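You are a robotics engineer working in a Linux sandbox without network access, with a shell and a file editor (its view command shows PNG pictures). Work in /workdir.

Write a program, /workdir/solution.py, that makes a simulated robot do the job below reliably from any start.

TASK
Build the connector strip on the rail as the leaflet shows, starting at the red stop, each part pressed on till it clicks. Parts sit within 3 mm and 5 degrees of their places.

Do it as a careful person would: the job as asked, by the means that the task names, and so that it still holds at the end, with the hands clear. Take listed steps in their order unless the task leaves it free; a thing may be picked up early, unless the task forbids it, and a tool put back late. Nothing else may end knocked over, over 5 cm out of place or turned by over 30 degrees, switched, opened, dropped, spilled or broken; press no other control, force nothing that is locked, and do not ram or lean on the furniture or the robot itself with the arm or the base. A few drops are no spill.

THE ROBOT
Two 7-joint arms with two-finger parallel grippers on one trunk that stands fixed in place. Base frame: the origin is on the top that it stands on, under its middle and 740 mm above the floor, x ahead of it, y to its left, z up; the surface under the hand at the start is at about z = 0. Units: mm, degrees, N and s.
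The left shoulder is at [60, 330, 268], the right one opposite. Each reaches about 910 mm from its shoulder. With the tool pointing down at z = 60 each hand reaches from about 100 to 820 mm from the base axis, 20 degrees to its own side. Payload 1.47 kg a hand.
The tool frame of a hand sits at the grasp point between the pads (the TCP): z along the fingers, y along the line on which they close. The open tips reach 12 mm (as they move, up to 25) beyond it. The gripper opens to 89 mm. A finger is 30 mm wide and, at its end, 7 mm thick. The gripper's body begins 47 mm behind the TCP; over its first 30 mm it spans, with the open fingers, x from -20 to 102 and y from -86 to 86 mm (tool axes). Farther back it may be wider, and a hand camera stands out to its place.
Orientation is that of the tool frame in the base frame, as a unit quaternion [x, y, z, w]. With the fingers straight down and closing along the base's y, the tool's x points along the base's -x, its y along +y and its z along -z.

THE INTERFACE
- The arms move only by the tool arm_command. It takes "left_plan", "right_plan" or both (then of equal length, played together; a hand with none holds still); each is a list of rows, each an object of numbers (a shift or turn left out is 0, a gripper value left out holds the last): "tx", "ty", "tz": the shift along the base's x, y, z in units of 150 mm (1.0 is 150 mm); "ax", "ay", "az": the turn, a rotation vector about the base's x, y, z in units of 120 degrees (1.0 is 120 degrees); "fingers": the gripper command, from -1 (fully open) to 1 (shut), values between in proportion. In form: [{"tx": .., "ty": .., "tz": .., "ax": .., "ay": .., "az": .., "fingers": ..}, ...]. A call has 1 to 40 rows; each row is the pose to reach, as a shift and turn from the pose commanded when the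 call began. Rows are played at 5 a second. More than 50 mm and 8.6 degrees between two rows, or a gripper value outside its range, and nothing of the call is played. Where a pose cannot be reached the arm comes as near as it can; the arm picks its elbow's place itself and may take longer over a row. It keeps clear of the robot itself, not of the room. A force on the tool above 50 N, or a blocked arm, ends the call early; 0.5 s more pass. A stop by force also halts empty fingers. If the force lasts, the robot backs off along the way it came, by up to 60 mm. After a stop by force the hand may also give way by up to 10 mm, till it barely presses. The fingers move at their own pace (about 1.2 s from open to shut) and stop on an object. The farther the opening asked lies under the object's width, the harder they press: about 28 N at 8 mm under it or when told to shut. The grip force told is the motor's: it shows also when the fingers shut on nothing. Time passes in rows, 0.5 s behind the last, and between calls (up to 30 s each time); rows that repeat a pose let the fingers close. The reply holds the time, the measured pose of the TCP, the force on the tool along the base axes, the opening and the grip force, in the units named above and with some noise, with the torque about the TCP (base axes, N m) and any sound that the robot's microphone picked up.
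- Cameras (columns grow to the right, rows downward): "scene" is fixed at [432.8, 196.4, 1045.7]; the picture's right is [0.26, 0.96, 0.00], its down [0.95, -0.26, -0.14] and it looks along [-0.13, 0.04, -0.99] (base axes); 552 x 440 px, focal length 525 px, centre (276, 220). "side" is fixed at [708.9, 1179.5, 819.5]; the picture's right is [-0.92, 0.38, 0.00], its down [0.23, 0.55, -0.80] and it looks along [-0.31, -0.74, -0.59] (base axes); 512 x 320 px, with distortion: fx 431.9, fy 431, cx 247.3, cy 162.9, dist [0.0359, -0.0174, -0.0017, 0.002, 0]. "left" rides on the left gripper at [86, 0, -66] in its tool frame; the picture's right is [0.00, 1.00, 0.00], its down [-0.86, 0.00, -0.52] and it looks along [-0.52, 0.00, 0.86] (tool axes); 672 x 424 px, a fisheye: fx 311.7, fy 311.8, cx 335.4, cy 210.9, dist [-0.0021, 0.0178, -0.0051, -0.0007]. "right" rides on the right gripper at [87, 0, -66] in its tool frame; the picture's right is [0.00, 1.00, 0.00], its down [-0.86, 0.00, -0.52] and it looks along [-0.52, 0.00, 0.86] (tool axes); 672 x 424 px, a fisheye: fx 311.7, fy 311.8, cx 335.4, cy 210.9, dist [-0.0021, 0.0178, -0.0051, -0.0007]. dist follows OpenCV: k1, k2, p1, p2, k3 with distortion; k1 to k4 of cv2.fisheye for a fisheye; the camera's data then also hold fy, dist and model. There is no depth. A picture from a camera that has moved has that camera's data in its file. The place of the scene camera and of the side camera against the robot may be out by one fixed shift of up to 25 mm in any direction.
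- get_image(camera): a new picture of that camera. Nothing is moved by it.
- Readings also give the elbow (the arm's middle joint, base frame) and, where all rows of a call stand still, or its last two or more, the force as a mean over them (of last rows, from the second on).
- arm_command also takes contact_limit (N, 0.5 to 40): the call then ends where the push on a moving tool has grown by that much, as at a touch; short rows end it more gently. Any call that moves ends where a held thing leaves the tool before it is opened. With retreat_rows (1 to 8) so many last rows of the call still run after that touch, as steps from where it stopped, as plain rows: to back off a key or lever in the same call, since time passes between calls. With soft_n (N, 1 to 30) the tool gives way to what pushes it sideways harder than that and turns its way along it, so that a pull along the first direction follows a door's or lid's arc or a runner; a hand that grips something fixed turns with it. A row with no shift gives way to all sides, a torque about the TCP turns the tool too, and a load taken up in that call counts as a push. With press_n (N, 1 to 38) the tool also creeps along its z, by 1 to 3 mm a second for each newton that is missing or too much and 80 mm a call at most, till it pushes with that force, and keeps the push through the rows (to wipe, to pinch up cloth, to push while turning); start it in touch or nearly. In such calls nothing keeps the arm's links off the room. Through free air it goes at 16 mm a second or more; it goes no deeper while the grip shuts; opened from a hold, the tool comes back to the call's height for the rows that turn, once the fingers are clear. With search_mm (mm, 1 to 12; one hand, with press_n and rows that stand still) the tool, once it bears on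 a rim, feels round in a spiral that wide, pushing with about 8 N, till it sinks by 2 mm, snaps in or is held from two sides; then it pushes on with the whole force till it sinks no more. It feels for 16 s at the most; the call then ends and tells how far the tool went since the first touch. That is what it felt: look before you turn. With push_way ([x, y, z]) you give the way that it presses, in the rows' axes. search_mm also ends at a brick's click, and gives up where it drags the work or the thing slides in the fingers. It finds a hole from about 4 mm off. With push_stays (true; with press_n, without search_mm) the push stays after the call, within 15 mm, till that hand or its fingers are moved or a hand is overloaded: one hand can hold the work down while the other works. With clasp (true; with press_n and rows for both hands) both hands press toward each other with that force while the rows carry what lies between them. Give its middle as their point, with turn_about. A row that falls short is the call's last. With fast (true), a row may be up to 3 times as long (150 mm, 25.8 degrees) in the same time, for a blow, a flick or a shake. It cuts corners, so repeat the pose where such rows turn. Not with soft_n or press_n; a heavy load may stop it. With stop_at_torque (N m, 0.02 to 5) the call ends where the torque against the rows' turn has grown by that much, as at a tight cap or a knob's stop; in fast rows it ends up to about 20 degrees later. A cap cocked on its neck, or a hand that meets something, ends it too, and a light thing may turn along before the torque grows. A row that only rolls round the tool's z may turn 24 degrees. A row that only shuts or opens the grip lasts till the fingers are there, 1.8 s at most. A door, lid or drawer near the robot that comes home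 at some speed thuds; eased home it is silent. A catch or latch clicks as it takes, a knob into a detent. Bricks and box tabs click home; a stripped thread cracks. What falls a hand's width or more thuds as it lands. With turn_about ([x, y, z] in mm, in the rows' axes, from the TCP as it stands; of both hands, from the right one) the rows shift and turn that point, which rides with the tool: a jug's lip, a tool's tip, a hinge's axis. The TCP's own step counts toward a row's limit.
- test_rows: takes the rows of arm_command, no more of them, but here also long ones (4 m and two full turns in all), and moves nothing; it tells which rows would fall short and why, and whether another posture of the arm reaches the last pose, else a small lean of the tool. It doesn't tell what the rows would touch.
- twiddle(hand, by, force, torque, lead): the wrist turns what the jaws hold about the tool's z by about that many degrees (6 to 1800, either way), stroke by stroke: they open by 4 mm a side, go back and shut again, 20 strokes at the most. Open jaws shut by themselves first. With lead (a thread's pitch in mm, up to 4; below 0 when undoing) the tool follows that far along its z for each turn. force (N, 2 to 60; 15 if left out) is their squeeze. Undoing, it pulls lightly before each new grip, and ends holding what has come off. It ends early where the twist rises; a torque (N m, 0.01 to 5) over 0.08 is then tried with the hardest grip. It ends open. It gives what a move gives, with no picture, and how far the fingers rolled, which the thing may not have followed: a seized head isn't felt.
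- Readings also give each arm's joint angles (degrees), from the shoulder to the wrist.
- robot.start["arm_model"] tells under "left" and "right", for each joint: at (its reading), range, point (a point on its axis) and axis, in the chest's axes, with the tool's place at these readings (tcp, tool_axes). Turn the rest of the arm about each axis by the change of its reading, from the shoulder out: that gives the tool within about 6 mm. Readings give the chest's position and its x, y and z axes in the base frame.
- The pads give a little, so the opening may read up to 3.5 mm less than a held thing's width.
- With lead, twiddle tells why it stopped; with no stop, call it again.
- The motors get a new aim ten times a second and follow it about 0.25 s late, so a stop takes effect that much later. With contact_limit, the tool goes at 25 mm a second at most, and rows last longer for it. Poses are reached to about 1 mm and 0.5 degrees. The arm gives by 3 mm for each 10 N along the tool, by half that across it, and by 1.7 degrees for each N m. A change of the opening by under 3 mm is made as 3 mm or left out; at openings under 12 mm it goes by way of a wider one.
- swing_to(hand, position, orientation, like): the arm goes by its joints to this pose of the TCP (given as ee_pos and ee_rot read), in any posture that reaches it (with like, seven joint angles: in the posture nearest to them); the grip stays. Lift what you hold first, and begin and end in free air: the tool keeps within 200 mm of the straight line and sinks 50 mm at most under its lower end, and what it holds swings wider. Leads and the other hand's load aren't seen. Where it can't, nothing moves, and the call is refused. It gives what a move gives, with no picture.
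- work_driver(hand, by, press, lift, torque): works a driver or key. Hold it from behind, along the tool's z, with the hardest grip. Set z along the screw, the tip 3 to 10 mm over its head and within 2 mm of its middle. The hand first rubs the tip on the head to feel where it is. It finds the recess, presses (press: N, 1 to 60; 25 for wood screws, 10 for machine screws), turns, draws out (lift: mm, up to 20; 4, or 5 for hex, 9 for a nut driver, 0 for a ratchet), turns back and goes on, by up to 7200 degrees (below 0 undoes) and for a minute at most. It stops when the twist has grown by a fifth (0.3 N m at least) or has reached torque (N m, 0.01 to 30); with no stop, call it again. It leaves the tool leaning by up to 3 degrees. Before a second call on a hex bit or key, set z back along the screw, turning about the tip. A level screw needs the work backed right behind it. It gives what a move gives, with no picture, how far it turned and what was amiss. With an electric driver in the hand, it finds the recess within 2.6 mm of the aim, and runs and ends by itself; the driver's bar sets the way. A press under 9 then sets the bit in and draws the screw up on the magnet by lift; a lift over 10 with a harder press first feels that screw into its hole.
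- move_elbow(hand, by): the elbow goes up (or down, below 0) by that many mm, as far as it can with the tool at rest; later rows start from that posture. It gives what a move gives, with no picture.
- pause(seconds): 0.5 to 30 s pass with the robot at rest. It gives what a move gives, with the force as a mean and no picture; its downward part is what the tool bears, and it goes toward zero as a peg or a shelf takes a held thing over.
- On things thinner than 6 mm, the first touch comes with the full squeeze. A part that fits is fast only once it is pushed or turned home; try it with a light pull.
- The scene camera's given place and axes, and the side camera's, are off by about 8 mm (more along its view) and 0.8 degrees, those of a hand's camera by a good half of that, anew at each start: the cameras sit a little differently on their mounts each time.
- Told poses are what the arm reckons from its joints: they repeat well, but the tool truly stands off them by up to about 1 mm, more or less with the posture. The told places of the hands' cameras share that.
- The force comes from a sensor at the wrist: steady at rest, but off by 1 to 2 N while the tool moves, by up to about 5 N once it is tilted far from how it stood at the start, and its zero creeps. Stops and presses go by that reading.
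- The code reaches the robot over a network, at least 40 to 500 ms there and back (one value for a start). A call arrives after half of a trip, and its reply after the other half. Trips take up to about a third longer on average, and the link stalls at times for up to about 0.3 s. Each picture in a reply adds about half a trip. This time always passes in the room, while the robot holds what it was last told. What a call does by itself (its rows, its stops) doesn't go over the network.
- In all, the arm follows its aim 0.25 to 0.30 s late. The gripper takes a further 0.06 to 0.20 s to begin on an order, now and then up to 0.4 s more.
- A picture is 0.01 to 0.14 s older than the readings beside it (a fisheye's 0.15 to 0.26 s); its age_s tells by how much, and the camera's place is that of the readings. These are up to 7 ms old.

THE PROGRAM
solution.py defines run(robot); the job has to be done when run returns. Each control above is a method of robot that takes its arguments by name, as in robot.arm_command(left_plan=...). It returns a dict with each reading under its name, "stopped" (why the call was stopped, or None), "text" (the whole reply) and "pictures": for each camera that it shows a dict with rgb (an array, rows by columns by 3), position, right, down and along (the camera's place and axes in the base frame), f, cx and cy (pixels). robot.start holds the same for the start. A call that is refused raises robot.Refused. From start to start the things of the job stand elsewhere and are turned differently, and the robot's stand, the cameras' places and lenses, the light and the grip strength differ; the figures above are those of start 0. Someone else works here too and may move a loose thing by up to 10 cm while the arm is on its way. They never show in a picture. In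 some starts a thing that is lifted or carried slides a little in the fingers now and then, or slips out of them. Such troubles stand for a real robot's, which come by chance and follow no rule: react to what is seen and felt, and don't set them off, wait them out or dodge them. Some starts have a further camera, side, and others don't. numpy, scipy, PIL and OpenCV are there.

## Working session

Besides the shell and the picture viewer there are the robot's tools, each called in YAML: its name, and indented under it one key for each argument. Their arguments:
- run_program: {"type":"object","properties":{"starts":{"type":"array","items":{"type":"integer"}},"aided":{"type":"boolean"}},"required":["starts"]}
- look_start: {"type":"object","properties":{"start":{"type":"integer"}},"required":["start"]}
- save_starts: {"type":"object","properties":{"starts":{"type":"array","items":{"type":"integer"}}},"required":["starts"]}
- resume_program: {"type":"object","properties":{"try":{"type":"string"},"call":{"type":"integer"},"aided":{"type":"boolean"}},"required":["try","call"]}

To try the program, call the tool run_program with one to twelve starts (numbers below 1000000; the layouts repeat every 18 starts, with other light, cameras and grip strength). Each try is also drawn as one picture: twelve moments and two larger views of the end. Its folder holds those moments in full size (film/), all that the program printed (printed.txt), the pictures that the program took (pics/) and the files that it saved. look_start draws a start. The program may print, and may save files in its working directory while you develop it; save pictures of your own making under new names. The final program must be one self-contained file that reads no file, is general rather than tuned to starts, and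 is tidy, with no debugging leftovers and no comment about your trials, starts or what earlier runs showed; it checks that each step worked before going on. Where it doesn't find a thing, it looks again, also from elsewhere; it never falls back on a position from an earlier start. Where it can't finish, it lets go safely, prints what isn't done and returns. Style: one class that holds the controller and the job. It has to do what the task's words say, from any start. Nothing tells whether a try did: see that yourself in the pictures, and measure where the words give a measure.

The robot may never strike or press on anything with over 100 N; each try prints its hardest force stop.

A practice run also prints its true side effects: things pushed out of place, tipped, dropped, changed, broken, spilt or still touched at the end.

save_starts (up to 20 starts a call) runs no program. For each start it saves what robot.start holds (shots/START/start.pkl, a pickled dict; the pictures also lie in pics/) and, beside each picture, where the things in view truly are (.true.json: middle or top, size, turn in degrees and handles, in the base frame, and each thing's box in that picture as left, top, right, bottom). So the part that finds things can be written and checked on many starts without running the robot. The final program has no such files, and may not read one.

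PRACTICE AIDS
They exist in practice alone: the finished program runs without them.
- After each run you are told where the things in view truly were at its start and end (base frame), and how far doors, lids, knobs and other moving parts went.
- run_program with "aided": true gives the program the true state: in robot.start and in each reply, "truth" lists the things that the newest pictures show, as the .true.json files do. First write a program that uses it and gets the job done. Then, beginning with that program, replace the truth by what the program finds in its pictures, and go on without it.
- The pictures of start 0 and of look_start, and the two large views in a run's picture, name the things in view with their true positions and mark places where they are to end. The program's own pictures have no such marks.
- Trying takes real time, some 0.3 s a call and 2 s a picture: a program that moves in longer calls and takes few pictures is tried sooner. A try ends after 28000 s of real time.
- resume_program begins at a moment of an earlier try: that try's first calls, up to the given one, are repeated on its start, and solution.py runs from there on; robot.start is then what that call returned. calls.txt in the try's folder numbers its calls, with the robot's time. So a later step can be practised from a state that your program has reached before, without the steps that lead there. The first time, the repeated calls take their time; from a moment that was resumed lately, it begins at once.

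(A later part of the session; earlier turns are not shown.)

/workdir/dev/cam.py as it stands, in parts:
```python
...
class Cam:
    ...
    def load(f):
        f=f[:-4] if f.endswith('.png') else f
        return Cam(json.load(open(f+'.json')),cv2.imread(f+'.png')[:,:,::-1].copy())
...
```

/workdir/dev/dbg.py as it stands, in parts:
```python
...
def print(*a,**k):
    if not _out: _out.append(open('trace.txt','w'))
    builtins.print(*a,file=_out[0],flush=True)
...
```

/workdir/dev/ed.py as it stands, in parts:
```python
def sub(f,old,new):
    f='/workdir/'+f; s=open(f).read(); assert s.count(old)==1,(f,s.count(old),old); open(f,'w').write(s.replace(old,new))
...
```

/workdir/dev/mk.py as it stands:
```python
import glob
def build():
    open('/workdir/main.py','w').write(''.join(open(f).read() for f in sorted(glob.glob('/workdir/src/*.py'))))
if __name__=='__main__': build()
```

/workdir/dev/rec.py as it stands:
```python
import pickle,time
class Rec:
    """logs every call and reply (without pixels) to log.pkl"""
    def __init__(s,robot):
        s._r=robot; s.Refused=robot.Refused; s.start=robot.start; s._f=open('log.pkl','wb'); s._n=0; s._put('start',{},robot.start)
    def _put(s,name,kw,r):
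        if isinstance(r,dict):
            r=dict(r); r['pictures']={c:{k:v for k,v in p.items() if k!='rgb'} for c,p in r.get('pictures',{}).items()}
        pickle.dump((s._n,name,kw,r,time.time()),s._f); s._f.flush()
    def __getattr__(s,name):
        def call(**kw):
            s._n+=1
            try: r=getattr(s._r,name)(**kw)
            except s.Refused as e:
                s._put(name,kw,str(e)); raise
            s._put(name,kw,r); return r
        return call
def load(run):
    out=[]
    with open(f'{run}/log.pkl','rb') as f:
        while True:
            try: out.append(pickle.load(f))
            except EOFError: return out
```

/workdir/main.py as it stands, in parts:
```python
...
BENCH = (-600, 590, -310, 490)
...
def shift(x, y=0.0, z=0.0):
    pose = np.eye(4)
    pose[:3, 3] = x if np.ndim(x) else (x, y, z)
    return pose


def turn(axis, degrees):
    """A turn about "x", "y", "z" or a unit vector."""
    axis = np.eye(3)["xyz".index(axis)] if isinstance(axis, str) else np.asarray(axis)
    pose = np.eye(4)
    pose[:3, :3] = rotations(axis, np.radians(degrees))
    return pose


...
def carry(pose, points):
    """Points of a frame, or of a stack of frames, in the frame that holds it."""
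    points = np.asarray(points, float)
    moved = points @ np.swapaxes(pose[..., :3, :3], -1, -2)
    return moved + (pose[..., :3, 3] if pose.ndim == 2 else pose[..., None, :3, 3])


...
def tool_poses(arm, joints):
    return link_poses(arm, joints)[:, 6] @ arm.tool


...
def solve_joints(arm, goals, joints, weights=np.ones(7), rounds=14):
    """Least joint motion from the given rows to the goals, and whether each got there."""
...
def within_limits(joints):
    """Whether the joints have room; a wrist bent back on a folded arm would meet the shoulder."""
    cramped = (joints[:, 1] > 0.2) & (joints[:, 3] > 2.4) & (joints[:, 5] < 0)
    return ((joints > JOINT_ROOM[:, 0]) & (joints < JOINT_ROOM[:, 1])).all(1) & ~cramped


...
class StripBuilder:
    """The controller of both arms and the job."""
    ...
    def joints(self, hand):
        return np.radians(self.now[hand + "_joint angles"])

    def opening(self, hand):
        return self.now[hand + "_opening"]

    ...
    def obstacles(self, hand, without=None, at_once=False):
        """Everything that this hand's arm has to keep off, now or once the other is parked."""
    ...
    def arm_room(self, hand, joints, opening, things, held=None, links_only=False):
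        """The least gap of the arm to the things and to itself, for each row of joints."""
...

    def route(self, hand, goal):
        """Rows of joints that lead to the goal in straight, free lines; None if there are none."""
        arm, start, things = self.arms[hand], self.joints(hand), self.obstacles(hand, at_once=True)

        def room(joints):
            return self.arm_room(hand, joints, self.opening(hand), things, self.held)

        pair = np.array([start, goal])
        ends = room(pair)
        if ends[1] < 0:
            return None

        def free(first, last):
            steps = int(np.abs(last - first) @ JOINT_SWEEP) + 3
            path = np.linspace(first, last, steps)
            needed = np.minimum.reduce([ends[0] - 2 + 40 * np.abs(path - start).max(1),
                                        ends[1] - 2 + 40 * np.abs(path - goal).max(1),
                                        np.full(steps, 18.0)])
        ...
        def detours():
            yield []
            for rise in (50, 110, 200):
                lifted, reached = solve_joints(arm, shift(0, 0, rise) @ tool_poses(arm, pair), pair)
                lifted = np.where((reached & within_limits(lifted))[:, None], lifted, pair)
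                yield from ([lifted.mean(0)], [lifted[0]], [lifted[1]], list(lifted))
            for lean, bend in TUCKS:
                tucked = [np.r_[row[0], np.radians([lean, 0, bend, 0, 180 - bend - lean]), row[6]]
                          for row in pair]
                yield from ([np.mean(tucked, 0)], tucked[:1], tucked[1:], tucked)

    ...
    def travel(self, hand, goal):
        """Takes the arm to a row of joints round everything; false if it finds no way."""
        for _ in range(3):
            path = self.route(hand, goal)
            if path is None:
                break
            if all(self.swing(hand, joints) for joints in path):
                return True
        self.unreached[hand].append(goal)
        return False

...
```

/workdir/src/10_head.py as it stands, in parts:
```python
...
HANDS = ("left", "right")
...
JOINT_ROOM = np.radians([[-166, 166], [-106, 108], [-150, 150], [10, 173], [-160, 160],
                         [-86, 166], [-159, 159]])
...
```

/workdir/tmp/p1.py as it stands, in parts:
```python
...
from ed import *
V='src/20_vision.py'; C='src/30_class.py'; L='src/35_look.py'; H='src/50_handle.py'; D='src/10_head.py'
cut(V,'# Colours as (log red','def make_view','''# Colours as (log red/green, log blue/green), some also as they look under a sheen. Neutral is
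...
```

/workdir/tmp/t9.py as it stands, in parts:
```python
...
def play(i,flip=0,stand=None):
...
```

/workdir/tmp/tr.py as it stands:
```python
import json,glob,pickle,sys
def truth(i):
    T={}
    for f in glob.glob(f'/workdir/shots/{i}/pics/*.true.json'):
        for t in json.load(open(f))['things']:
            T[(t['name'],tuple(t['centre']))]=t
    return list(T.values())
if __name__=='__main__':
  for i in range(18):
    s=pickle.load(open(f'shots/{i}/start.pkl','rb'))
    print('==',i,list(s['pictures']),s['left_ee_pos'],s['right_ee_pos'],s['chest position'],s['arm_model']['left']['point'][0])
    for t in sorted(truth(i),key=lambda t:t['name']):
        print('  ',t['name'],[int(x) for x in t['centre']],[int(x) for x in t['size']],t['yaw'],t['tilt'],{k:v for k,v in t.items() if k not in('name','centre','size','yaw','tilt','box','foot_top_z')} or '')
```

```bash
cd /workdir; cat tmp/d2.py; sed -n 1,200p dev/dbg.py; ls runs/033_start211; sed -n 1,135p src/10_head.py | grep -n "PATIENCE\|TIME_LIMIT\|HOVER\|TUCKS\|JOINT_SWEEP\|GAPE"
```

```text
import sys; sys.path[:0]=['/workdir/dev']
from rv import *
from rec import load
def at(run,call):
    b=state(run,call); L=load('runs/'+run); b.now=[r for n,_,_,r,_ in L if n<=call and not isinstance(r,str) and 'left_ee_pos' in r][-1]
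    for k,v in vars(StripBuilder(Fake(0))).items():
        if k not in vars(b): setattr(b,k,v)
    return b
"""development wrapper: logs calls, prints a trace, and draws what was found"""
import sys,time,pickle; sys.path[:0]=['/workdir','/workdir/dev']
import main; from main import *
from rec import Rec
np.set_printoptions(precision=2,suppress=True,linewidth=190)
import builtins
_out=[]
def print(*a,**k):
    if not _out: _out.append(open('trace.txt','w'))
    builtins.print(*a,file=_out[0],flush=True)
def P(T):
    return '%s rv%s'%(np.round(T[:3,3],1),np.round(Rotation.from_matrix(T[:3,:3]).as_rotvec(degrees=True),1))
def extra(r):
    return [l for l in r['text'].split('\n') if not l.startswith(('left_','right_','chest','time_s','stops so far','left joints','right joints'))]
class Dbg(StripBuilder):
    def __init__(s,robot): super().__init__(Rec(robot)); s.t0=time.time(); s.base=0
    def say(s,*a): print('[%d t%.0f r%.0f]'%(s.robot._n+s.base,s.now['time_s'],time.time()-s.t0),*a)
    def act(s,control,**kw):
        if s.now['time_s']>s.BUDGET: raise KeyboardInterrupt
        try: return super().act(control,**kw)
        finally:
            e=[l[:110] for l in extra(s.now) if 'changed by as much' not in l]
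            if e: s.say(control,e)
    def picture(s,camera,picture=None,backdrop=None):
        CALL[0]=s.robot._n+s.base
        if picture is None:
            r=s.robot.get_image(camera=camera); picture=r['pictures'][camera]; TRUTH[:]=r.get('truth') or []
        v=super().picture(camera,picture,backdrop)
        if backdrop is not None: s.say('   subtracted; eye off by',(v.pose[:3,3]-backdrop.pose[:3,3]).round(1))
        return v
    def st(s,h,tag=''):
        Ri=np.linalg.inv(s.rail); p=Ri@s.pose(h)@(s.held.pose if s.held else np.eye(4))
        s.say(tag,'at',p[:3,3].round(1),'F',(Ri[:3,:3]@s.force(h)).round(1),'T',(Ri[:3,:3]@np.array(s.now[h+'_torque'])).round(2))
    def drive(s,h,*a,**k):
        r=super().drive(h,*a,**k); f=sys._getframe(1).f_code.co_name
        if f in s.TRACE: s.st(h,'   '+f)
        return r
    TRACE=('press','enter_rail','enter_slot')
    def carry_out(s,part,options):
        s.dump(options=options)
        if options:
            o=options[0]; t=o.put.target; tl=lambda G:np.degrees(np.arccos(np.clip(-G[2,2],-1,1)))
            s.say('STEP',s.done,part.kind,'seat' if t.then is None else 'stand' if t.then.then is None else 'lay',o.pick.hand,'%.0f>%.0f'%(tl(o.pick.pose),tl(o.put.pose)),middle_of(part).round(),o.put.place[:3,3].round())
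        return super().carry_out(part,options)
    def inspect(s,part,kinds):
        s.dump(part=part,kinds=kinds); s.say('NOTE inspect',part.kind,middle_of(part).round(),'mark %.2f'%part.mark); super().inspect(part,kinds)
    def rescue(s,part):
        s.dump(part=part); s.say('NOTE rescue',part.kind,middle_of(part).round(),'up',part.pose[2,:3].round(2)); return super().rescue(part)
    def press_on_top(s,step):
        r=super().press_on_top(step); s.say('NOTE press_on_top',step,r); return r
    def calibrate(s,h):
        super().calibrate(h)
        pickle.dump([(k,Record(**{**vars(v),'shares':None,'screens':None,'rgb':v.rgb.astype(np.uint8)})) for k,v in s.backdrops],open('backdrops.pkl','wb'))
        c=s.calibrations[h]; s.say(len(c.cameras),'calibrated',h,P(c.mount),'rail',P(c.rail),'errors',np.degrees(c.errors).round(2))
    def forget(s,p):
        f=sys._getframe(1).f_code.co_name
        if f not in('pick','inspect'): s.say('   forget',f,p.kind,middle_of(p).round())
        super().forget(p)
    def record(s,p):
        old=[q for q in s.loose if q.kind==p.kind and np.linalg.norm(middle_of(q)-middle_of(p))<4]
        if s.surveyed and not old: s.say('   record',p.kind,middle_of(p).round(),'mark %.2f reach %.0f'%(p.mark,p.reach))
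        super().record(p)
    def measure_held(s,h,v):
        a=s.held.pose; r=super().measure_held(h,v)
        if r: s.say('   SLID',P(s.held.pose@np.linalg.inv(a)))
        return r
    def attempt(s,action):
        try: action()
        except (Setback,s.robot.Refused) as e: s.troubled=True; s.report(e)
    def report(s,e):
        s.say('SETBACK',e); s.dump(); s.nset=getattr(s,'nset',0)+1
        s.last=getattr(s,'last',[])+[(s.done,str(e))]
        if s.nset>=s.LIMIT or s.last[-3:]==s.last[-1:]*3 and 'slipped' not in str(e): raise KeyboardInterrupt
    LIMIT=30; BUDGET=3200
    def search_rail(s):
        if s.wanted(): s.dump(); s.say('NOTE search_rail',s.wanted())
        super().search_rail()
    def doubts(s):
        r=super().doubts(); s.say('NOTE doubts',r); return r
    def go(s):
        try: s.build()
        except (Exception,KeyboardInterrupt):
            import traceback; print(traceback.format_exc()[-1500:]); s.dump()
        s.say('END',s.done); import resource; builtins.print('END',s.done,'setbacks',getattr(s,'nset',0),'MB',resource.getrusage(0).ru_maxrss//1024)
    def show(s):
        for p in s.loose: s.say('  ',p.kind,middle_of(p).round(1),'u',p.pose[:3,2].round(2),'mark %.2f reach %.0f'%(p.mark,p.reach))
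    def dump(s,name=None,**more):
        name='state_%03d'%(s.robot._n+s.base); pass
        pickle.dump({**{k:v for k,v in s.__dict__.items() if k not in('robot','now','base','t0','backdrops')},**more},open(name+'.pkl','wb'))
_loc=main.locate
def loc(v,g,a,sp,r):
    o=_loc(v,g,a,sp,r)
    if sp[0]>25: print('   locate',sp,P(o[0]),'%.2f'%o[1])
    return o
main.locate=loc
_fit=main.fit
SAVECAL=0; FITLOG=[]; VERB=0; TRUTH=[]
def fit_(views,kind,pose,freedom,axes=np.eye(4),reach=6.0):
    o=_fit(views,kind,pose,freedom,axes,reach)
    if sys._getframe(1).f_code.co_name not in('match_blob','match_windows') and sys._getframe(2).f_code.co_name!='measure_held':
        v=views[0]; im=cv2.resize(np.clip(v.rgb,0,255).astype(np.uint8)[:,:,::-1],None,fx=3,fy=3,interpolation=cv2.INTER_CUBIC)
        for T,c in((pose,(0,255,255)),(o[0],(255,0,255))):
            px=project(v,carry(T,outline(v,kind,T)[0]))
            for p in px: cv2.circle(im,tuple(np.rint(p*3+1).astype(int).tolist()),1,c,-1)
        c=(project(v,carry(o[0],(0,0,SHAPES[kind].height/2)))*3).astype(int); r=300
        im=cv2.copyMakeBorder(im,r,r,r,r,0); c=np.clip(c,0,np.array(im.shape[1::-1])-2*r)
        n=len(FITLOG); FITLOG.append(0); cv2.imwrite('fit%03d.jpg'%n,im[c[1]:c[1]+2*r,c[0]:c[0]+2*r])
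        d=np.linalg.inv(pose)@o[0]; mid=np.array([0,0,SHAPES[kind].height/2])
        err=''
        if TRUTH:
            m=carry(o[0],mid); t=min(TRUTH,key=lambda t:np.linalg.norm(np.array(t['centre'])-m)); err='err %s was %s'%((o[0][:3,:3].T@(m-t['centre'])).round(1),(o[0][:3,:3].T@(carry(pose,mid)-t['centre'])).round(1))
        if (kind[0]=='t' or sys._getframe(1).f_code.co_name[0]!='<') and (o[1]<0.7 or np.linalg.norm(carry(d,mid)-mid)>1.5 or VERB or err): print('   fit%03d'%n,err,sys._getframe(1).f_code.co_name,kind,'d',(carry(d,mid)-mid).round(1),'rv',Rotation.from_matrix(d[:3,:3]).as_rotvec(degrees=True).round(1),'sup %.2f'%o[1])
    return o
main.fit=fit_
_mw=main.match_windows
def mw(W,kinds,g,r):
    o=_mw(W,kinds,g,r); err=''; m=middle_of(o); ims=[]
    if TRUTH: err='err %s'%(m-min(TRUTH,key=lambda t:np.linalg.norm(np.array(t['centre'])-m))['centre']).round(1)
    for w in W:
        v=w.view; im=np.clip(v.rgb,0,255).astype(np.uint8)[:,:,::-1]; im=cv2.resize(im,None,fx=2,fy=2)
        for p in project(v,carry(o.pose,outline(v,o.kind,o.pose)[0])): cv2.circle(im,tuple(np.rint(p*2).astype(int).tolist()),1,(255,0,255),-1)
        c=np.clip((project(v,m)*2).astype(int),0,np.array(im.shape[1::-1])); im=cv2.copyMakeBorder(im,150,150,150,150,0); ims.append(im[c[1]:c[1]+300,c[0]:c[0]+300])
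    n=len(FITLOG); FITLOG.append(0); cv2.imwrite('fit%03d.jpg'%n,np.hstack(ims))
    print('[%d] inspected fit%03d'%(CALL[0],n),o.kind,m.round(1),'up',o.pose[2,:3].round(2),'mark %.2f'%o.mark,err); return o
main.match_windows=mw; CALL=[0]
def restore(b,f,call):
    d=pickle.load(open(f,'rb')); d.pop('t0',0); b.__dict__.update(d); b.base=call

class Chaos(Dbg):
    """practice only: opens the fingers on purpose now and then, to exercise the recovery"""
    CHANCE=0.25; MOST=9
    def drop(s,h,where,weight=1):
        rng=s.__dict__.setdefault('rng',np.random.default_rng(int(abs(s.robot.start['left_ee_pos'][0])*10)))
        if s.held is None or getattr(s,'drops',0)>=s.MOST*(s.done+2)/14 or rng.uniform()>s.CHANCE*weight: return
        s.drops=getattr(s,'drops',0)+1; s.say('NOTE drop',where,s.held.kind,s.tips(h)[:3,3].round())
        w,s.held=s.held.width,None; s.set_fingers(h,w+14); raise Setback('slipped on purpose')
    def deliver(s,st):
        r=super().deliver(st); near=distance(st.place[:3,3],s.jigs())<10
        s.drop(st.hand,'over the place',1.2 if near else 0.1); return r
    def pick(s,part,st):
        r=super().pick(part,st)
        if r and distance(middle_of(part),s.jigs())<45:
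            s.drop(st.hand,'after the lift',2.5 if part.kind=='partition plate' else 1)
        return r

class Rain(Dbg):
    """practice only: lets parts fall over the rail, to exercise the search there"""
    BUDGET=2400
    def deliver(s,st):
        r=super().deliver(st); h=st.hand
        rng=s.__dict__.setdefault('rng',np.random.default_rng(int(abs(s.robot.start['left_ee_pos'][0])*10)))
        seen=s.__dict__.setdefault('seen',[])
        if distance(st.place[:3,3],s.jigs()[:2])<45 and not st.spare and seen.count(s.done)<1 and rng.uniform()<0.8:
            seen.append(s.done); s.drive(h,s.rail[:3,:3]@rng.uniform((-12,-15,0),(30,15,25)))
            s.say('NOTE drop',s.held.kind,s.tips(h)[:3,3].round())
            w,s.held=s.held.width,None; s.set_fingers(h,w+14); raise Setback('slipped on purpose')
        return r
backdrops.pkl
calls.txt
film
film.png
fit000.jpg
fit001.jpg
fit002.jpg
fit003.jpg
fit004.jpg
fit005.jpg
fit006.jpg
fit007.jpg
fit008.jpg
fit009.jpg
fit010.jpg
fit011.jpg
fit012.jpg
fit013.jpg
fit014.jpg
fit015.jpg
fit016.jpg
fit017.jpg
fit018.jpg
fit019.jpg
fit020.jpg
fit021.jpg
fit022.jpg
fit023.jpg
fit024.jpg
fit025.jpg
fit026.jpg
fit027.jpg
fit028.jpg
fit029.jpg
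fit030.jpg
fit031.jpg
fit032.jpg
fit033.jpg
fit034.jpg
fit035.jpg
fit036.jpg
fit037.jpg
fit038.jpg
fit039.jpg
fit040.jpg
fit041.jpg
fit042.jpg
fit043.jpg
fit044.jpg
fit045.jpg
fit046.jpg
fit047.jpg
fit048.jpg
fit049.jpg
fit050.jpg
fit051.jpg
fit052.jpg
fit053.jpg
fit054.jpg
fit055.jpg
fit056.jpg
fit057.jpg
fit058.jpg
fit059.jpg
fit060.jpg
fit061.jpg
fit062.jpg
fit063.jpg
fit064.jpg
fit065.jpg
fit066.jpg
fit067.jpg
fit068.jpg
fit069.jpg
fit070.jpg
fit071.jpg
fit072.jpg
fit073.jpg
fit074.jpg
fit075.jpg
fit076.jpg
fit077.jpg
fit078.jpg
fit079.jpg
fit080.jpg
fit081.jpg
fit082.jpg
fit083.jpg
fit084.jpg
fit085.jpg
log.pkl
pics
printed.txt
solution.py
state_045.pkl
state_058.pkl
state_090.pkl
state_1011.pkl
state_1056.pkl
state_1082.pkl
state_1110.pkl
state_1150.pkl
state_1176.pkl
state_143.pkl
state_183.pkl
state_197.pkl
state_229.pkl
state_274.pkl
state_283.pkl
state_285.pkl
state_298.pkl
state_317.pkl
state_339.pkl
state_385.pkl
state_399.pkl
state_427.pkl
state_447.pkl
state_494.pkl
state_535.pkl
state_554.pkl
state_583.pkl
state_623.pkl
state_640.pkl
state_668.pkl
state_690.pkl
state_739.pkl
state_756.pkl
state_782.pkl
state_833.pkl
state_864.pkl
state_902.pkl
state_914.pkl
state_941.pkl
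state_981.pkl
trace.txt
18:HOVER = 75  # the hand comes to every grip from so far above it
19:GAPE = 12  # the fingers open so much wider than the part
23:PATIENCE = 24  # moves and setbacks for one step
24:TIME_LIMIT = 7000  # s
48:TUCKS = ((-45, 131), (-30, 112), (-10, 100), (10, 85))  # shoulder's lean and elbow's bend
49:JOINT_SWEEP = np.array([40, 40, 25, 30, 18, 18, 8])  # checks for each radian of a joint's turn
```

```bash
cd /workdir; cat dev/sim.py; cat tmp/t9.py
```

```text
"""offline scenes from the saved truth"""
import sys,pickle; sys.path[:0]=['/workdir','/workdir/dev','/workdir/tmp']
from main import *
from tr import truth
np.set_printoptions(precision=2,suppress=True,linewidth=170)
class Fake:
    Refused=type('Refused',(Exception,),{})
    def __init__(s,i): s.start=pickle.load(open(f'/workdir/shots/{i}/start.pkl','rb'))
def fixtures(b,T):
    p=[t for t in T if t['name']=='partition plate'][0]; yaw=(p['yaw']+180)%-180
    P=shift(*p['centre'][:2])@turn('z',yaw)
    b.rail=P@shift(-115.7,-95.5); b.holder=shift(201.5,95.5)
    l=[t for t in T if t['name']=='leaflet'][0]
    b.leaflet=shift(*l['centre'][:2])@turn('z',l['yaw'])@shift(0,-96)
import json
def loadpic(f):
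    f=f[:-4] if f.endswith('.png') else f
    d=json.load(open(f+'.json')); d['rgb']=cv2.imread(f+'.png')[:,:,::-1].copy(); return d
def tri(obs):
    A=np.zeros((3,3));b=np.zeros(3)
    for v,uv in obs:
        d=rays(v,uv); M=np.eye(3)-np.outer(d,d); A+=M; b+=M@v.pose[:3,3]
    return np.linalg.solve(A,b)
def ortho(v,T,w,h,res):
    a=(np.arange(int(w/res))+.5)*res-w/2; b=-((np.arange(int(h/res))+.5)*res-h/2)
    G=np.stack([*np.meshgrid(a,b),np.zeros((len(b),len(a)))],-1)
    uv=project(v,carry(T,G)).astype(np.float32)
    return np.clip(cv2.remap(v.rgb,uv[...,0],uv[...,1],cv2.INTER_CUBIC),0,255).astype(np.uint8)[:,:,::-1].copy()

VERBOSE=1
KIND=lambda t: t['name'] if t['name']!='plug-in bridge' else ('red bridge' if max(t['size'])>35 else 'blue bridge')
def scene(i,flip=0,rng=np.random.default_rng(1)):
    """builder with the true layout (head direction guessed), arms parked"""
    b=StripBuilder(Fake(i)); T=truth(i); fixtures(b,T); b.surveyed=True; b.now=dict(b.now)
    def trav(h,q):
        p=b.route(h,q)
        if p is None:
            if VERBOSE: print('   fail',h,np.degrees(b.joints(h)).round(),'>',np.degrees(q).round(),b.arm_room(h,np.array([b.joints(h),q]),b.opening(h),b.obstacles(h,at_once=True),b.held))
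            return False
        b.trails[h]+=[b.joints(h)]+p[:-1]; b.legs=getattr(b,'legs',0)+len(p)
        b.now[h+'_joint angles']=np.degrees(q); P=tool_poses(b.arms[h],q)[0]; b.now[h+'_ee_pos']=P[:3,3]; b.now[h+'_ee_rot']=Rotation.from_matrix(P[:3,:3]).as_quat(); return True
    b.travel=trav; b.calibrations={h:Record(mount=np.eye(4),errors=0.0,rail=b.rail) for h in HANDS}
    for t in T:
        if t['name']=='leaflet': continue
        k=KIND(t); f=SHAPES[k]
        if k=='partition plate': pose=b.slot(k)
        elif t['centre'][2]>20: pose=shift(*t['centre'][:2])@turn('z',t['yaw'])
        else: pose=shift(*t['centre'][:2])@turn('z',t['yaw']+90+(-90 if 'bridge' in k else 180 if k=='marker tag' else 0)+flip*rng.uniform(0,360))@resting_poses(k)[0]
        b.loose.append(loose_part(k,pose,1,300))
    for h in HANDS:
        q,_=solve_joints(b.arms[h],shift(0,0,370-b.pose(h)[2,3])@b.pose(h),b.joints(h)); b.now[h+'_joint angles']=np.degrees(q[0])
    b.choose_parking(); b.use('left')
    return b
"""the job's logic offline, with perfect hands and eyes"""
import sys,time; sys.path[:0]=['dev']
from sim import *
import sim; sim.VERBOSE=0
tilt=lambda s:np.degrees(np.arccos(np.clip(-s.pose[2,2],-1,1)))
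def play(i,flip=0,stand=None):
    b=scene(i,flip); log=[]; t0=time.time()
    def pick(part,st):
        b.use(st.hand); b.now[st.hand+'_opening']=st.grip.width+GAPE
        if not b.travel(st.hand,st.joints): log.append('(noway)'); return False
        b.forget(part); b.held=Record(kind=part.kind,pose=np.linalg.inv(st.grip.tool),width=st.grip.width,seen=None); b.now[st.hand+'_opening']=st.grip.width
        log.append(part.kind[:2]+st.hand[0].upper()); return True
    def deliver(st):
        if not b.travel(st.hand,st.joints): raise Setback('no way to put')
        return st
    def put(st): b.loose.append(loose_part(b.held.kind,st.place)); b.held=None
    def fasten(st): b.held=None; b.done+=1; log.append('|')
    def set_down(h,place): log.append('ASIDE'); b.loose.append(loose_part(b.held.kind,come_to_rest(b.held.kind,place) if place[2,2]>0.99 else shift(*middle_of(Record(kind=b.held.kind,pose=place))[:2])@turn('z',b.random.uniform(0,360))@resting_poses(b.held.kind)[0]))
    def let_go(h): b.held=None
    def inspect(p,k): p.inspected=True
    b.pick,b.deliver,b.put,b.fasten,b.set_down,b.let_go,b.inspect=pick,deliver,put,fasten,set_down,let_go,inspect
    b.survey=b.back_off=lambda *a:None; b.finish=lambda:None
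    b.set_fingers=lambda h,o:b.now.__setitem__(h+'_opening',o)
    b.report=lambda t:log.append('SETBACK(%s)'%t)
    b.build(); print(i,'done',b.done,'%.0fs'%(time.time()-t0),' '.join(log),flush=True)
if __name__=='__main__':
    flip=int(sys.argv[1])
    for i in map(int,sys.argv[2:]): play(i,flip)
```

```bash
cd /workdir; cat > tmp/h1.py <<'E'
import sys,glob,re; sys.path[:0]=['/workdir/dev','/workdir/tmp']
from d2 import *
import os
rows=[]
for d in sorted(glob.glob('runs/03[23]_*')+glob.glob('runs/02[4-9]_*')+glob.glob('runs/030_*')):
    if not os.path.exists(d+'/log.pkl'): continue
    try: L=load(d); st=sorted(glob.glob(d+'/state_*.pkl')); S=pickle.load(open(st[-1],'rb'))
    except Exception as e: continue
    rail=S['rail']; Ri=np.linalg.inv(rail); arms=S['arms']; prev=None; out=[]
    R=[(n,name,kw,r) for n,name,kw,r,_ in L if not isinstance(r,str)]
    for i,(n,name,kw,r) in enumerate(R):
        if 'left_ee_pos' not in r: continue
        if prev is not None and name in('swing_to','arm_command'):
            h=kw.get('hand') or ('left' if 'left_plan' in kw else 'right')
            if prev[h+'_gripper_force']>12 and prev[h+'_opening']>3:
                q=np.radians(np.linspace(prev[h+'_joint angles'],r[h+'_joint angles'],12))
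                P=tool_poses(arms[h],q); p=carry(Ri,P[:,:3,3]+15*P[:,:3,2])
                edge=np.minimum.reduce([p[:,0]-BENCH[0],BENCH[1]-p[:,0],p[:,1]-BENCH[2]])
                slip=r[h+'_opening']<prev[h+'_opening']-5 and r[h+'_gripper_force']>12
                if name=='swing_to': out.append((n,p[:,2].max(),edge.min(),(edge-0.6*p[:,2]).min(),r['time_s']-prev['time_s']))
                if slip and d[5:8]>='030':
                    print('   slip',d[5:],n,name[:5],'end at',p[-1].round(),'from',p[0].round(),'dt %.1f'%(r['time_s']-prev['time_s']))
        prev=r
    o=np.array(out)
    if len(o) and d[5:8]>='032': print(d[5:],'swings',len(o),'time %.0f'%o[:,4].sum(),'z>200:',(o[:,1]>200).sum(),'z>300:',(o[:,1]>300).sum(),'max z %.0f'%o[:,1].max(),'edge<100:',(o[:,2]<100).sum(),'edge<0:',(o[:,2]<0).sum(),'cone<0:',(o[:,3]<0).sum(),'cone<50',(o[:,3]<50).sum(), 'min %.0f'%o[:,3].min())
E
python tmp/h1.py
```

```text
032_start205 swings 69 time 148 z>200: 14 z>300: 12 max z 352 edge<100: 8 edge<0: 5 cone<0: 10 cone<50 10 min -395
032_start206 swings 53 time 110 z>200: 17 z>300: 10 max z 641 edge<100: 0 edge<0: 0 cone<0: 2 cone<50 6 min -23
032_start207 swings 59 time 130 z>200: 18 z>300: 12 max z 352 edge<100: 0 edge<0: 0 cone<0: 0 cone<50 0 min 54
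032_start208 swings 60 time 130 z>200: 15 z>300: 5 max z 521 edge<100: 0 edge<0: 0 cone<0: 2 cone<50 3 min -19
032_start209 swings 60 time 114 z>200: 8 z>300: 5 max z 416 edge<100: 2 edge<0: 0 cone<0: 0 cone<50 2 min 32
032_start210 swings 62 time 147 z>200: 16 z>300: 8 max z 633 edge<100: 6 edge<0: 5 cone<0: 10 cone<50 11 min -826
033_start211 swings 68 time 153 z>200: 25 z>300: 12 max z 434 edge<100: 4 edge<0: 3 cone<0: 4 cone<50 8 min -312
   slip 033_start212 298 swing end at [ 56.  66. 161.] from [ 65.  54. 171.] dt 1.8
033_start212 swings 58 time 122 z>200: 14 z>300: 6 max z 618 edge<100: 6 edge<0: 5 cone<0: 6 cone<50 6 min -648
033_start213 swings 59 time 134 z>200: 19 z>300: 7 max z 381 edge<100: 8 edge<0: 4 cone<0: 8 cone<50 8 min -517
033_start214 swings 54 time 118 z>200: 15 z>300: 11 max z 382 edge<100: 0 edge<0: 0 cone<0: 4 cone<50 5 min -110
033_start215 swings 63 time 158 z>200: 11 z>300: 9 max z 567 edge<100: 5 edge<0: 5 cone<0: 8 cone<50 9 min -809
033_start216 swings 56 time 126 z>200: 8 z>300: 6 max z 381 edge<100: 2 edge<0: 0 cone<0: 4 cone<50 6 min -183
```

```bash
cd /workdir; cat > tmp/h2.py <<'E'
import sys,glob,re; sys.path[:0]=['/workdir/dev','/workdir/tmp']
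from d2 import *
import os
for d in sorted(glob.glob('runs/03[23]_*')):
    L=load(d); st=sorted(glob.glob(d+'/state_*.pkl')); S=pickle.load(open(st[-1],'rb'))
    rail=S['rail']; Ri=np.linalg.inv(rail); arms=S['arms']; prev=None; seq=[]
    for n,name,kw,r,_ in L:
        if isinstance(r,str) or 'left_ee_pos' not in r: continue
        h=kw.get('hand') or ('left' if 'left_plan' in kw else 'right')
        if name=='swing_to' and prev is not None and prev[h+'_gripper_force']>12 and prev[h+'_opening']>3:
            q=np.radians(np.linspace(prev[h+'_joint angles'],r[h+'_joint angles'],12))
            P=tool_poses(arms[h],q); p=carry(Ri,P[:,:3,3]+15*P[:,:3,2])
            edge=np.minimum.reduce([p[:,0]-BENCH[0],BENCH[1]-p[:,0],p[:,1]-BENCH[2]])
            seq.append((n,h,q[0],q[-1],p,(edge-0.6*p[:,2]).min()))
        elif seq:
            if min(s[5] for s in seq)<0:
                print(d[9:],seq[0][0],seq[0][1][0],len(seq),'min %.0f'%min(s[5] for s in seq),'zmax %.0f'%max(s[4][:,2].max() for s in seq),np.degrees(seq[0][2]).round().astype(int),seq[0][4][0].round().astype(int)[:2],'>',np.degrees(seq[-1][3]).round().astype(int),seq[-1][4][-1].round().astype(int)[:2])
            seq=[]
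        prev=r
print({h:carry(Ri,arms[h].shoulder).round() for h in HANDS}, np.degrees(JOINT_ROOM).round().tolist())
E
python tmp/h2.py; sed -n 10,60p src/10_head.py
```

```text
start205 247 l 5 min -175 zmax 147 [ -20   42   40  104   15   87 -139] [  5 157] > [ 23  10   0 127  32  60  45] [ 13 177]
start205 422 l 3 min -13 zmax 352 [ 11  14   0 123  32  60  46] [-83 175] > [102  23 -37 130 -48  65 142] [ 28 176]
start205 623 l 6 min -395 zmax 352 [ 31 -11   4 156 -54  32 -71] [-55 115] > [ -20   45   39   98   17   86 -135] [-18 188]
start205 1009 l 4 min -142 zmax 352 [ -46   22   38  131   43   69 -144] [-84 112] > [ 60  16   4 115   9  78  15] [237 114]
start206 982 r 4 min -23 zmax 365 [  -8   66   79  126  -31  110 -132] [342 -57] > [ 71  57   1  52 -15  98 -28] [  2 108]
start208 629 l 3 min -19 zmax 352 [  2  -6  -2 149  45  44  60] [-217   85] > [104  29 -38 122 -33  74 142] [-45 153]
start210 447 l 5 min -51 zmax 388 [ -93  -35   44  164 -124  -20  -37] [-325   92] > [ 74  36   1 103 -66  72 136] [329 204]
start210 716 r 8 min -826 zmax 633 [149  78 -72  74  20 107 117] [  73 -155] > [31 41 36 94 10 43 97] [-64 106]
start211 216 l 7 min -312 zmax 432 [ 46 -40 -47 164 156 -24 -22] [-89  98] > [-134   90  -83  149   37   94   96] [  42 -138]
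start212 823 l 6 min -648 zmax 618 [144  34   5 137 156 -70  -2] [-292 -165] > [ 60  11   2 125 -16  71 -21] [-146   84]
start213 817 l 7 min -517 zmax 322 [ -39   35   40  118   22   84 -144] [-47  90] > [129  33 -79 122  32  82 -14] [170 112]
start213 984 l 7 min -455 zmax 296 [65 40  1 80 18 84 35] [340 230] > [ -42   37   90  154   46   32 -129] [278  96]
start214 670 l 3 min -30 zmax 352 [ 90  14   6 123 -35  59 -48] [351 120] > [ -19   63   37   62   -3  116 -144] [-168  144]
start214 794 l 4 min -110 zmax 352 [ -38   33   40  122   29   78 -143] [-33 115] > [ 61  12   4 120   8  73  16] [236 114]
start215 432 r 3 min -26 zmax 366 [  96   27  -36  123  144   35 -142] [-29 135] > [ 67  59   1  47  -6 104 -11] [ 16 110]
start215 585 r 7 min -809 zmax 567 [142  75 -73  55  15 117 114] [  35 -190] > [   4   58   77  109  -32  103 -139] [222  -8]
start216 101 l 7 min -183 zmax 346 [ -88   42   90  158   50   22 -133] [-14 134] > [ 68  36   0  87 -11  85 -20] [217 237]
start216 821 l 6 min -58 zmax 319 [ -35   29   40  127   38   72 -143] [ -2 139] > [128  33 -79 122  32  82 -15] [170 112]
{'left': array([  75., -237.,  268.]), 'right': array([542., 229., 268.])} [[-166.0, 166.0], [-106.0, 108.0], [-150.0, 150.0], [10.0, 173.0], [-160.0, 160.0], [-86.0, 166.0], [-159.0, 159.0]]
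import cv2
import numpy as np
from scipy.optimize import least_squares
from scipy.spatial.transform import Rotation

HANDS = ("left", "right")
FULL_OPENING = 88.8
UP = np.array([0.0, 0.0, 1.0])
HOVER = 75  # the hand comes to every grip from so far above it
GAPE = 12  # the fingers open so much wider than the part
SHORT_OF_SLOT = 6  # a part is let go so far above its rest in the holder
STIFFNESS = np.array([6.7, 6.7, 3.0])  # N for each mm that the upright tool gives
HARDEST_PRESS = 47  # N
PATIENCE = 24  # moves and setbacks for one step
TIME_LIMIT = 7000  # s

# Balls round the right arm standing straight up: link, place from the shoulder, radius.
ARM_BALLS = np.array([
    (1, 0, 0, -60, 56), (1, 0, 0, 0, 60), (2, 0, 60, 0, 62), (2, 0, 60, 60, 60),
    (2, 0, 48, 115, 58), (2, 0, 10, 160, 58), (3, 0, 0, 205, 55), (3, 22, 0, 252, 56),
    (3, 52, 5, 293, 58), (4, 52, -58, 293, 58), (4, 20, -58, 338, 56), (4, -18, -42, 385, 56),
    (4, -25, 0, 425, 50), (5, -25, 0, 475, 47), (5, -25, -18, 525, 48), (5, -25, -58, 575, 48),
    (5, -25, -62, 635, 52), (6, -25, 0, 635, 52), (6, -62, 0, 640, 50), (6, -101, 0, 640, 52),
    (6, -101, 0, 690, 48), (6, -101, 0, 730, 46)], float)
# Balls round the gripper's body and its camera, in the tool frame.
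BODY_BALLS = np.array([
    (0, -20, -120, 43), (0, 20, -120, 43), (0, -32, -90, 32), (0, 0, -90, 34), (0, 32, -90, 32),
    (0, -43, -64, 23), (0, -14, -64, 23), (0, 14, -64, 23), (0, 43, -64, 23),
    (-14, -47, -54, 8), (-14, 47, -54, 8), (14, -47, -54, 8), (14, 47, -54, 8),
    (-49, -9, -86, 7.5), (-49, 9, -86, 7.5), (-35, 0, -104, 22),
    (88, 0, -70, 27), (66, 0, -98, 18), (46, 0, -122, 18)], float)
# Edges of a wide open finger that the hand's camera sees: both ends, and the way out of it.
FINGER_EDGES = np.array([((15, 46.4, 10.7), (15, 49, 10.7), (0, 0, 1)),
                         ((-11, 45.1, 12.1), (11, 45.1, 12.1), (0, -1, 0)),
                         ((-15, 44.7, 8), (-15, 44.7, -16), (0, -1, 0)),
                         ((15, 51.9, 8), (15, 51.9, -4), (0, 1, 0))])
JOINT_ROOM = np.radians([[-166, 166], [-106, 108], [-150, 150], [10, 173], [-160, 160],
                         [-86, 166], [-159, 159]])
TUCKS = ((-45, 131), (-30, 112), (-10, 100), (10, 85))  # shoulder's lean and elbow's bend
JOINT_SWEEP = np.array([40, 40, 25, 30, 18, 18, 8])  # checks for each radian of a joint's turn


def mirrored(x0, x1, thickness, z0, z1):
    """Two boxes (x0, x1, y0, y1, z0, z1), one on each side of a part's middle."""
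    half = thickness / 2
    return [(x0, x1, -half, half, z0, z1), (-x1, -x0, -half, half, z0, z1)]


def centred(width, thickness, z0, z1):
    """One box on a part's middle."""
    return [(-width / 2, width / 2, -thickness / 2, thickness / 2, z0, z1)]
```

```bash
cd /workdir; cat dev/ed.py; grep -n "^def solve_joints" -A32 src/10_head.py; grep -n "^def tool_poses" -A6 src/10_head.py; grep -n "^def faces_forward" -A8 src/10_head.py; grep -n "^def difference" -A8 src/10_head.py;  grep -n "^def frame" -A10 src/10_head.py; grep -n "^def turn" -A10 src/10_head.py
```

```text
def sub(f,old,new):
    f='/workdir/'+f; s=open(f).read(); assert s.count(old)==1,(f,s.count(old),old); open(f,'w').write(s.replace(old,new))
def cut(f,start,end,new):
    """replace from start up to (not including) end"""
    f='/workdir/'+f; s=open(f).read(); a=s.index(start); b=s.index(end,a+1) if end else len(s); open(f,'w').write(s[:a]+new+s[b:])
239:def solve_joints(arm, goals, joints, weights=np.ones(7), rounds=14):
240-    """Least joint motion from the given rows to the goals, and whether each got there."""
241-    joints = np.array(np.atleast_2d(joints))
242-    goals = np.broadcast_to(goals, (len(joints), 4, 4))
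243-    reached, rows = np.zeros(len(joints), bool), np.arange(len(joints))
244-    for _ in range(rounds):
245-        links = link_poses(arm, joints[rows])
246-        tool, goal = links[:, 6] @ arm.tool, goals[rows]
247-        twist = np.cross(tool[:, :3, :3], goal[:, :3, :3], axis=-2).sum(-1) / 2
248-        error = np.hstack([(goal[:, :3, 3] - tool[:, :3, 3]) / 300, twist])
249-        size = np.linalg.norm(error, axis=1)
250-        reached[rows] = (size < 1e-3) & ((tool[:, :3, :3] * goal[:, :3, :3]).sum((1, 2)) > 2)
251-        rows, links, tool, error, size = (a[size > 2e-4] for a in (rows, links, tool, error, size))
252-        if not len(rows):
253-            break
254-        axes = np.einsum("njab,jb->nja", links[..., :3, :3], arm.axes)
255-        points = np.einsum("njab,jb->nja", links[..., :3, :3], arm.points) + links[..., :3, 3]
256-        levers = np.cross(axes, tool[:, None, :3, 3] - points) / 300
257-        columns = np.concatenate([levers, axes], 2) * weights[:, None]
258-        normal = np.swapaxes(columns, 1, 2) @ columns + 2e-4 * np.eye(6)
259-        error *= np.minimum(1, 0.35 / size)[:, None]
260-        joints[rows] += weights * (columns @ np.linalg.solve(normal, error[..., None]))[..., 0]
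261-    return joints, reached
262-
263-
264-def postures(arm, goals, swivels):
265-    """Joint rows that reach the goals, by swivel (third joint) and wrist side; and their goals."""
266-    index, swivel, wrist = (a.ravel() for a in np.meshgrid(
267-        np.arange(len(goals)), np.radians(swivels), (1, -1), indexing="ij"))
268-    goals, side = goals[index], arm.axes[0, 2]
269-    out = goals[:, :3, 3] - 246 * goals[:, :3, 2] - arm.shoulder
270-    level = np.maximum(np.hypot(out[:, 0], out[:, 1]) - 50 * np.abs(goals[:, 2, 2]), 60)
271-    span = np.clip(np.hypot(level, out[:, 2]), 130, 635)
230:def tool_poses(arm, joints):
231-    return link_poses(arm, joints)[:, 6] @ arm.tool
232-
233-
234-def corrections(arm, joints, errors):
235-    """What takes the told tool poses to the true ones, where the joints read short by the errors."""
236-    return tool_poses(arm, joints + errors) @ np.linalg.inv(tool_poses(arm, joints))
308:def faces_forward(arm, joints):
309-    """Whether the wrist is well ahead of the shoulder, the way that the first joint faces."""
310-    links = link_poses(arm, joints * (0, 1, 1, 1, 1, 1, 1))
311-    ahead, aside, _ = (carry(links[:, 4], arm.points[5:6])[:, 0] - arm.shoulder).T
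312-    return (ahead > 100) & (np.abs(aside) < 1.5 * ahead) & (joints[:, 1] > -0.8)
148:def difference(start, goal):
149-    """The shift and the rotation vector (degrees) from one pose to another."""
150-    rotation = Rotation.from_matrix(goal[:3, :3] @ start[:3, :3].T)
151-    return goal[:3, 3] - start[:3, 3], rotation.as_rotvec(degrees=True)
152-
153-
154-def corners(boxes):
155-    boxes = np.reshape(boxes, (-1, 3, 2))
156-    picks = np.array(list(itertools.product((0, 1), repeat=3)))
135:def frame(x, z, origin=(0, 0, 0)):
136-    pose = shift(np.asarray(origin, float))
137-    pose[:3, :3] = np.column_stack([x, np.cross(z, x), z])
138-    return pose
139-
140-
141-def carry(pose, points):
142-    """Points of a frame, or of a stack of frames, in the frame that holds it."""
143-    points = np.asarray(points, float)
144-    moved = points @ np.swapaxes(pose[..., :3, :3], -1, -2)
145-    return moved + (pose[..., :3, 3] if pose.ndim == 2 else pose[..., None, :3, 3])
121:def turn(axis, degrees):
122-    """A turn about "x", "y", "z" or a unit vector."""
123-    axis = np.eye(3)["xyz".index(axis)] if isinstance(axis, str) else np.asarray(axis)
124-    pose = np.eye(4)
125-    pose[:3, :3] = rotations(axis, np.radians(degrees))
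126-    return pose
127-
128-
129-def rotations(axis, angles):
130-    cross = np.array([[0, -axis[2], axis[1]], [axis[2], 0, -axis[0]], [-axis[1], axis[0], 0]])
131-    angles = np.asarray(angles)[..., None, None]
```

```bash
cd /workdir; nproc; cat > tmp/t10.py <<'E'
"""carry routes offline: how high and how near the edge"""
import sys,time; sys.path[:0]=['dev','tmp']
import t9; from t9 import *
import main
_route=StripBuilder.route; ST=[]
def measure(b,h,rows):
    q=np.vstack([np.linspace(a,c,12) for a,c in zip(rows,rows[1:])])
    p=carry(np.linalg.inv(b.rail),tool_poses(b.arms[h],q)[:,:3,3])
    edge=np.minimum.reduce([p[:,0]-BENCH[0],BENCH[1]-p[:,0],p[:,1]-BENCH[2]])
    over=0.6*p[:,2]+40-edge
    return len(rows)-1,p[:,2].max(),over.max(),max(over[0],over[-1]),np.abs(np.diff(rows,axis=0)).max(1).sum()
def route(b,h,q,*a):
    t=time.time(); p=_route(b,h,q,*a)
    if b.held is not None:
        b.cpu=getattr(b,'cpu',0)+time.time()-t
        if p is not None: ST.append((*measure(b,h,[b.joints(h)]+p),b.cpu)); b.cpu=0
    return p
StripBuilder.route=route
import io,contextlib
for i in map(int,sys.argv[2:]):
    ST.clear(); o=io.StringIO()
    with contextlib.redirect_stdout(o): play(i,int(sys.argv[1]))
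    s=np.array(ST); bad=s[:,2]>np.maximum(0,s[:,3])+25
    print(o.getvalue().splitlines()[-1][:16],'carries',len(s),'legs',int(s[:,0].sum()),'sweep %.0f'%s[:,4].sum(),'z>250:',(s[:,1]>250).sum(),'zmax %.0f'%s[:,1].max(),'over',s[bad,2].round(),'ends',s[s[:,3]>0,3].round(),'cpu %.0f max %.0f'%(s[:,5].sum(),s[:,5].max()),flush=True)
E
time (for g in "0 1 2 3 5" "6 7 8 9" "10 11 12 13" "14 15 16 17"; do OMP_NUM_THREADS=1 timeout 550 python tmp/t10.py 1 $g > "tmp/t10_${g// /_}.txt" 2>&1 & done; wait); cat tmp/t10_*.txt
```

```text
2
0 done 13 112s r carries 33 legs 51 sweep 51 z>250: 3 zmax 396 over [] ends [] cpu 4 max 2
1 done 13 52s en carries 30 legs 52 sweep 44 z>250: 2 zmax 314 over [] ends [] cpu 3 max 0
2 done 13 52s en carries 30 legs 48 sweep 53 z>250: 1 zmax 381 over [697.] ends [] cpu 2 max 1
3 done 13 37s ma carries 33 legs 52 sweep 62 z>250: 4 zmax 390 over [] ends [] cpu 2 max 0
5 done 13 28s ea carries 32 legs 55 sweep 64 z>250: 6 zmax 606 over [472. 680.  73.] ends [23. 27.] cpu 5 max 3
10 done 13 62s r carries 31 legs 46 sweep 57 z>250: 3 zmax 367 over [268.] ends [] cpu 3 max 1
11 done 13 68s e carries 32 legs 51 sweep 54 z>250: 3 zmax 426 over [123.] ends [] cpu 13 max 11
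12 done 13 40s e carries 28 legs 39 sweep 47 z>250: 2 zmax 537 over [] ends [] cpu 2 max 1
13 done 13 57s r carries 28 legs 50 sweep 64 z>250: 9 zmax 648 over [782.  26.] ends [] cpu 12 max 7
14 done 13 94s m carries 35 legs 51 sweep 47 z>250: 1 zmax 320 over [32.] ends [] cpu 2 max 0
15 done 13 35s e carries 26 legs 42 sweep 45 z>250: 1 zmax 322 over [] ends [] cpu 2 max 1
16 done 13 45s e carries 28 legs 48 sweep 62 z>250: 6 zmax 396 over [126. 162.] ends [] cpu 4 max 1
17 done 13 66s e carries 33 legs 60 sweep 65 z>250: 6 zmax 536 over [36.] ends [] cpu 4 max 1
6 done 13 66s bl carries 32 legs 46 sweep 54 z>250: 2 zmax 367 over [62.] ends [] cpu 3 max 0
7 done 13 71s re carries 33 legs 54 sweep 53 z>250: 5 zmax 391 over [685.] ends [] cpu 5 max 1
8 done 13 45s en carries 27 legs 40 sweep 39 z>250: 1 zmax 367 over [] ends [] cpu 2 max 0
9 done 13 46s en carries 29 legs 46 sweep 44 z>250: 1 zmax 367 over [] ends [] cpu 2 max 0
real	4m42.568s
user	8m23.589s
sys	0m17.165s
```

```bash
cd /workdir; cmp main.py solution.py && cmp main.py tmp/final_v2.py && echo same; mkdir -p tmp/base; mv tmp/t10_*.txt tmp/base/; python - <<'E'
import sys; sys.path[:0]=['dev']
from ed import *
sub('src/30_class.py','''    def route(self, hand, goal):
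        """Rows of joints that lead to the goal in straight, free lines; None if there are none."""
        arm, start, things = self.arms[hand], self.joints(hand), self.obstacles(hand, at_once=True)

        def room(joints):
            return self.arm_room(hand, joints, self.opening(hand), things, self.held)

        pair = np.array([start, goal])
        ends = room(pair)
''','''    def exposure(self, hand, joints):
        """By how much a part is carried too high, or too near the bench's edge for its height."""
        if self.held is None:
            return np.zeros(len(joints))
        x, y, z = carry(np.linalg.inv(self.rail), tool_poses(self.arms[hand], joints)[:, :3, 3]).T
        inside = np.minimum.reduce([x - BENCH[0], BENCH[1] - x, y - BENCH[2], BENCH[3] - y])
        return np.maximum.reduce([0.6 * z + 60 - inside, (z - 230) / 2, np.zeros(len(z))])

    def route(self, hand, goal, slack):
        """Rows of joints that lead to the goal in straight, free lines, on which a held part is
        exposed by no more than the slack beyond what it is at the ends; None if there are none."""
        arm, start, things = self.arms[hand], self.joints(hand), self.obstacles(hand, at_once=True)
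        pair = np.array([start, goal])
        limit = self.exposure(hand, pair).max() + slack

        def room(joints):
            gaps = self.arm_room(hand, joints, self.opening(hand), things, self.held)
            return np.where(self.exposure(hand, joints) > limit, -np.inf, gaps)

        ends = room(pair)
''')
sub('src/30_class.py','''                yield from ([lifted.mean(0)], [lifted[0]], [lifted[1]], list(lifted))
''','''                yield from ([lifted.mean(0)], [lifted[0]], [lifted[1]], list(lifted))
                if self.held is not None:
                    yield from (level_way(arm, pair, rise, count) for count in (1, 2, 4))
''')
sub('src/30_class.py','''            path = self.route(hand, goal)
            if path is None:
''','''            slacks = (np.inf,) if self.held is None else (20, 80, 200, np.inf)
            path = next(filter(None, (self.route(hand, goal, slack) for slack in slacks)), None)
            if path is None:
''')
sub('src/10_head.py','''def faces_forward(arm, joints):''','''def level_way(arm, ends, rise, count):
    """Rows of joints between two, with the fingers down and the hand on an arc round the
    shoulder, somewhat higher than at the ends."""
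    rows = np.linspace(*ends, count + 2)
    poses = tool_poses(arm, rows)
    x, y, z = (poses[:, :3, 3] - arm.shoulder).T
    heading, radius, z = (np.linspace(values[0], values[-1], len(rows))
                          for values in (np.unwrap(np.arctan2(y, x)), np.hypot(x, y), z))
    spots = arm.shoulder + np.column_stack([radius * np.cos(heading), radius * np.sin(heading), z + rise])
    yaws = np.degrees(np.arctan2(poses[:, 1, 0] + poses[:, 0, 1], poses[:, 0, 0] - poses[:, 1, 1]))
    goals = np.array([shift(spot) @ turn("z", yaw) @ turn("x", 180) for spot, yaw in zip(spots, yaws)])
    rows, reached = solve_joints(arm, goals[1:-1], rows[1:-1])
    return list(rows[reached & within_limits(rows)])


def faces_forward(arm, joints):''')
sub('dev/sim.py','''        p=b.route(h,q)
''','''        p=next(filter(None,(b.route(h,q,k) for k in ((np.inf,) if b.held is None else (20,80,200,np.inf)))),None)
''')
E
python dev/mk.py; python - <<'E'
import sys; sys.path[:0]=['dev']
from sim import *
T=turn('z',50)@turn('x',180)@turn('y',20)
print(np.degrees(np.arctan2(T[1,0]+T[0,1],T[0,0]-T[1,1])))
E
time (for g in "2 5 13 7" "10 11 16 17"; do OMP_NUM_THREADS=1 timeout 550 python tmp/t10.py 1 $g > "tmp/t10_${g// /_}.txt" 2>&1 & done; wait); cat tmp/t10_*.txt
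```

```text
same
50.0
10 done 13 30s r carries 31 legs 54 sweep 65 z>250: 0 zmax 249 over [] ends [] cpu 4 max 2
11 done 13 27s e carries 30 legs 44 sweep 54 z>250: 0 zmax 217 over [] ends [] cpu 2 max 1
16 done 13 23s b carries 29 legs 45 sweep 56 z>250: 0 zmax 218 over [] ends [] cpu 2 max 0
17 done 13 26s e carries 31 legs 56 sweep 62 z>250: 0 zmax 227 over [] ends [] cpu 2 max 1
2 done 13 55s en carries 30 legs 50 sweep 57 z>250: 1 zmax 264 over [] ends [] cpu 4 max 2
5 done 13 50s ea carries 33 legs 46 sweep 72 z>250: 1 zmax 257 over [] ends [19.  1.] cpu 18 max 16
13 done 13 17s e carries 26 legs 42 sweep 59 z>250: 1 zmax 252 over [] ends [] cpu 2 max 1
7 done 13 26s en carries 31 legs 47 sweep 53 z>250: 0 zmax 195 over [] ends [] cpu 1 max 0
real	2m28.879s
user	3m59.455s
sys	0m14.263s
```

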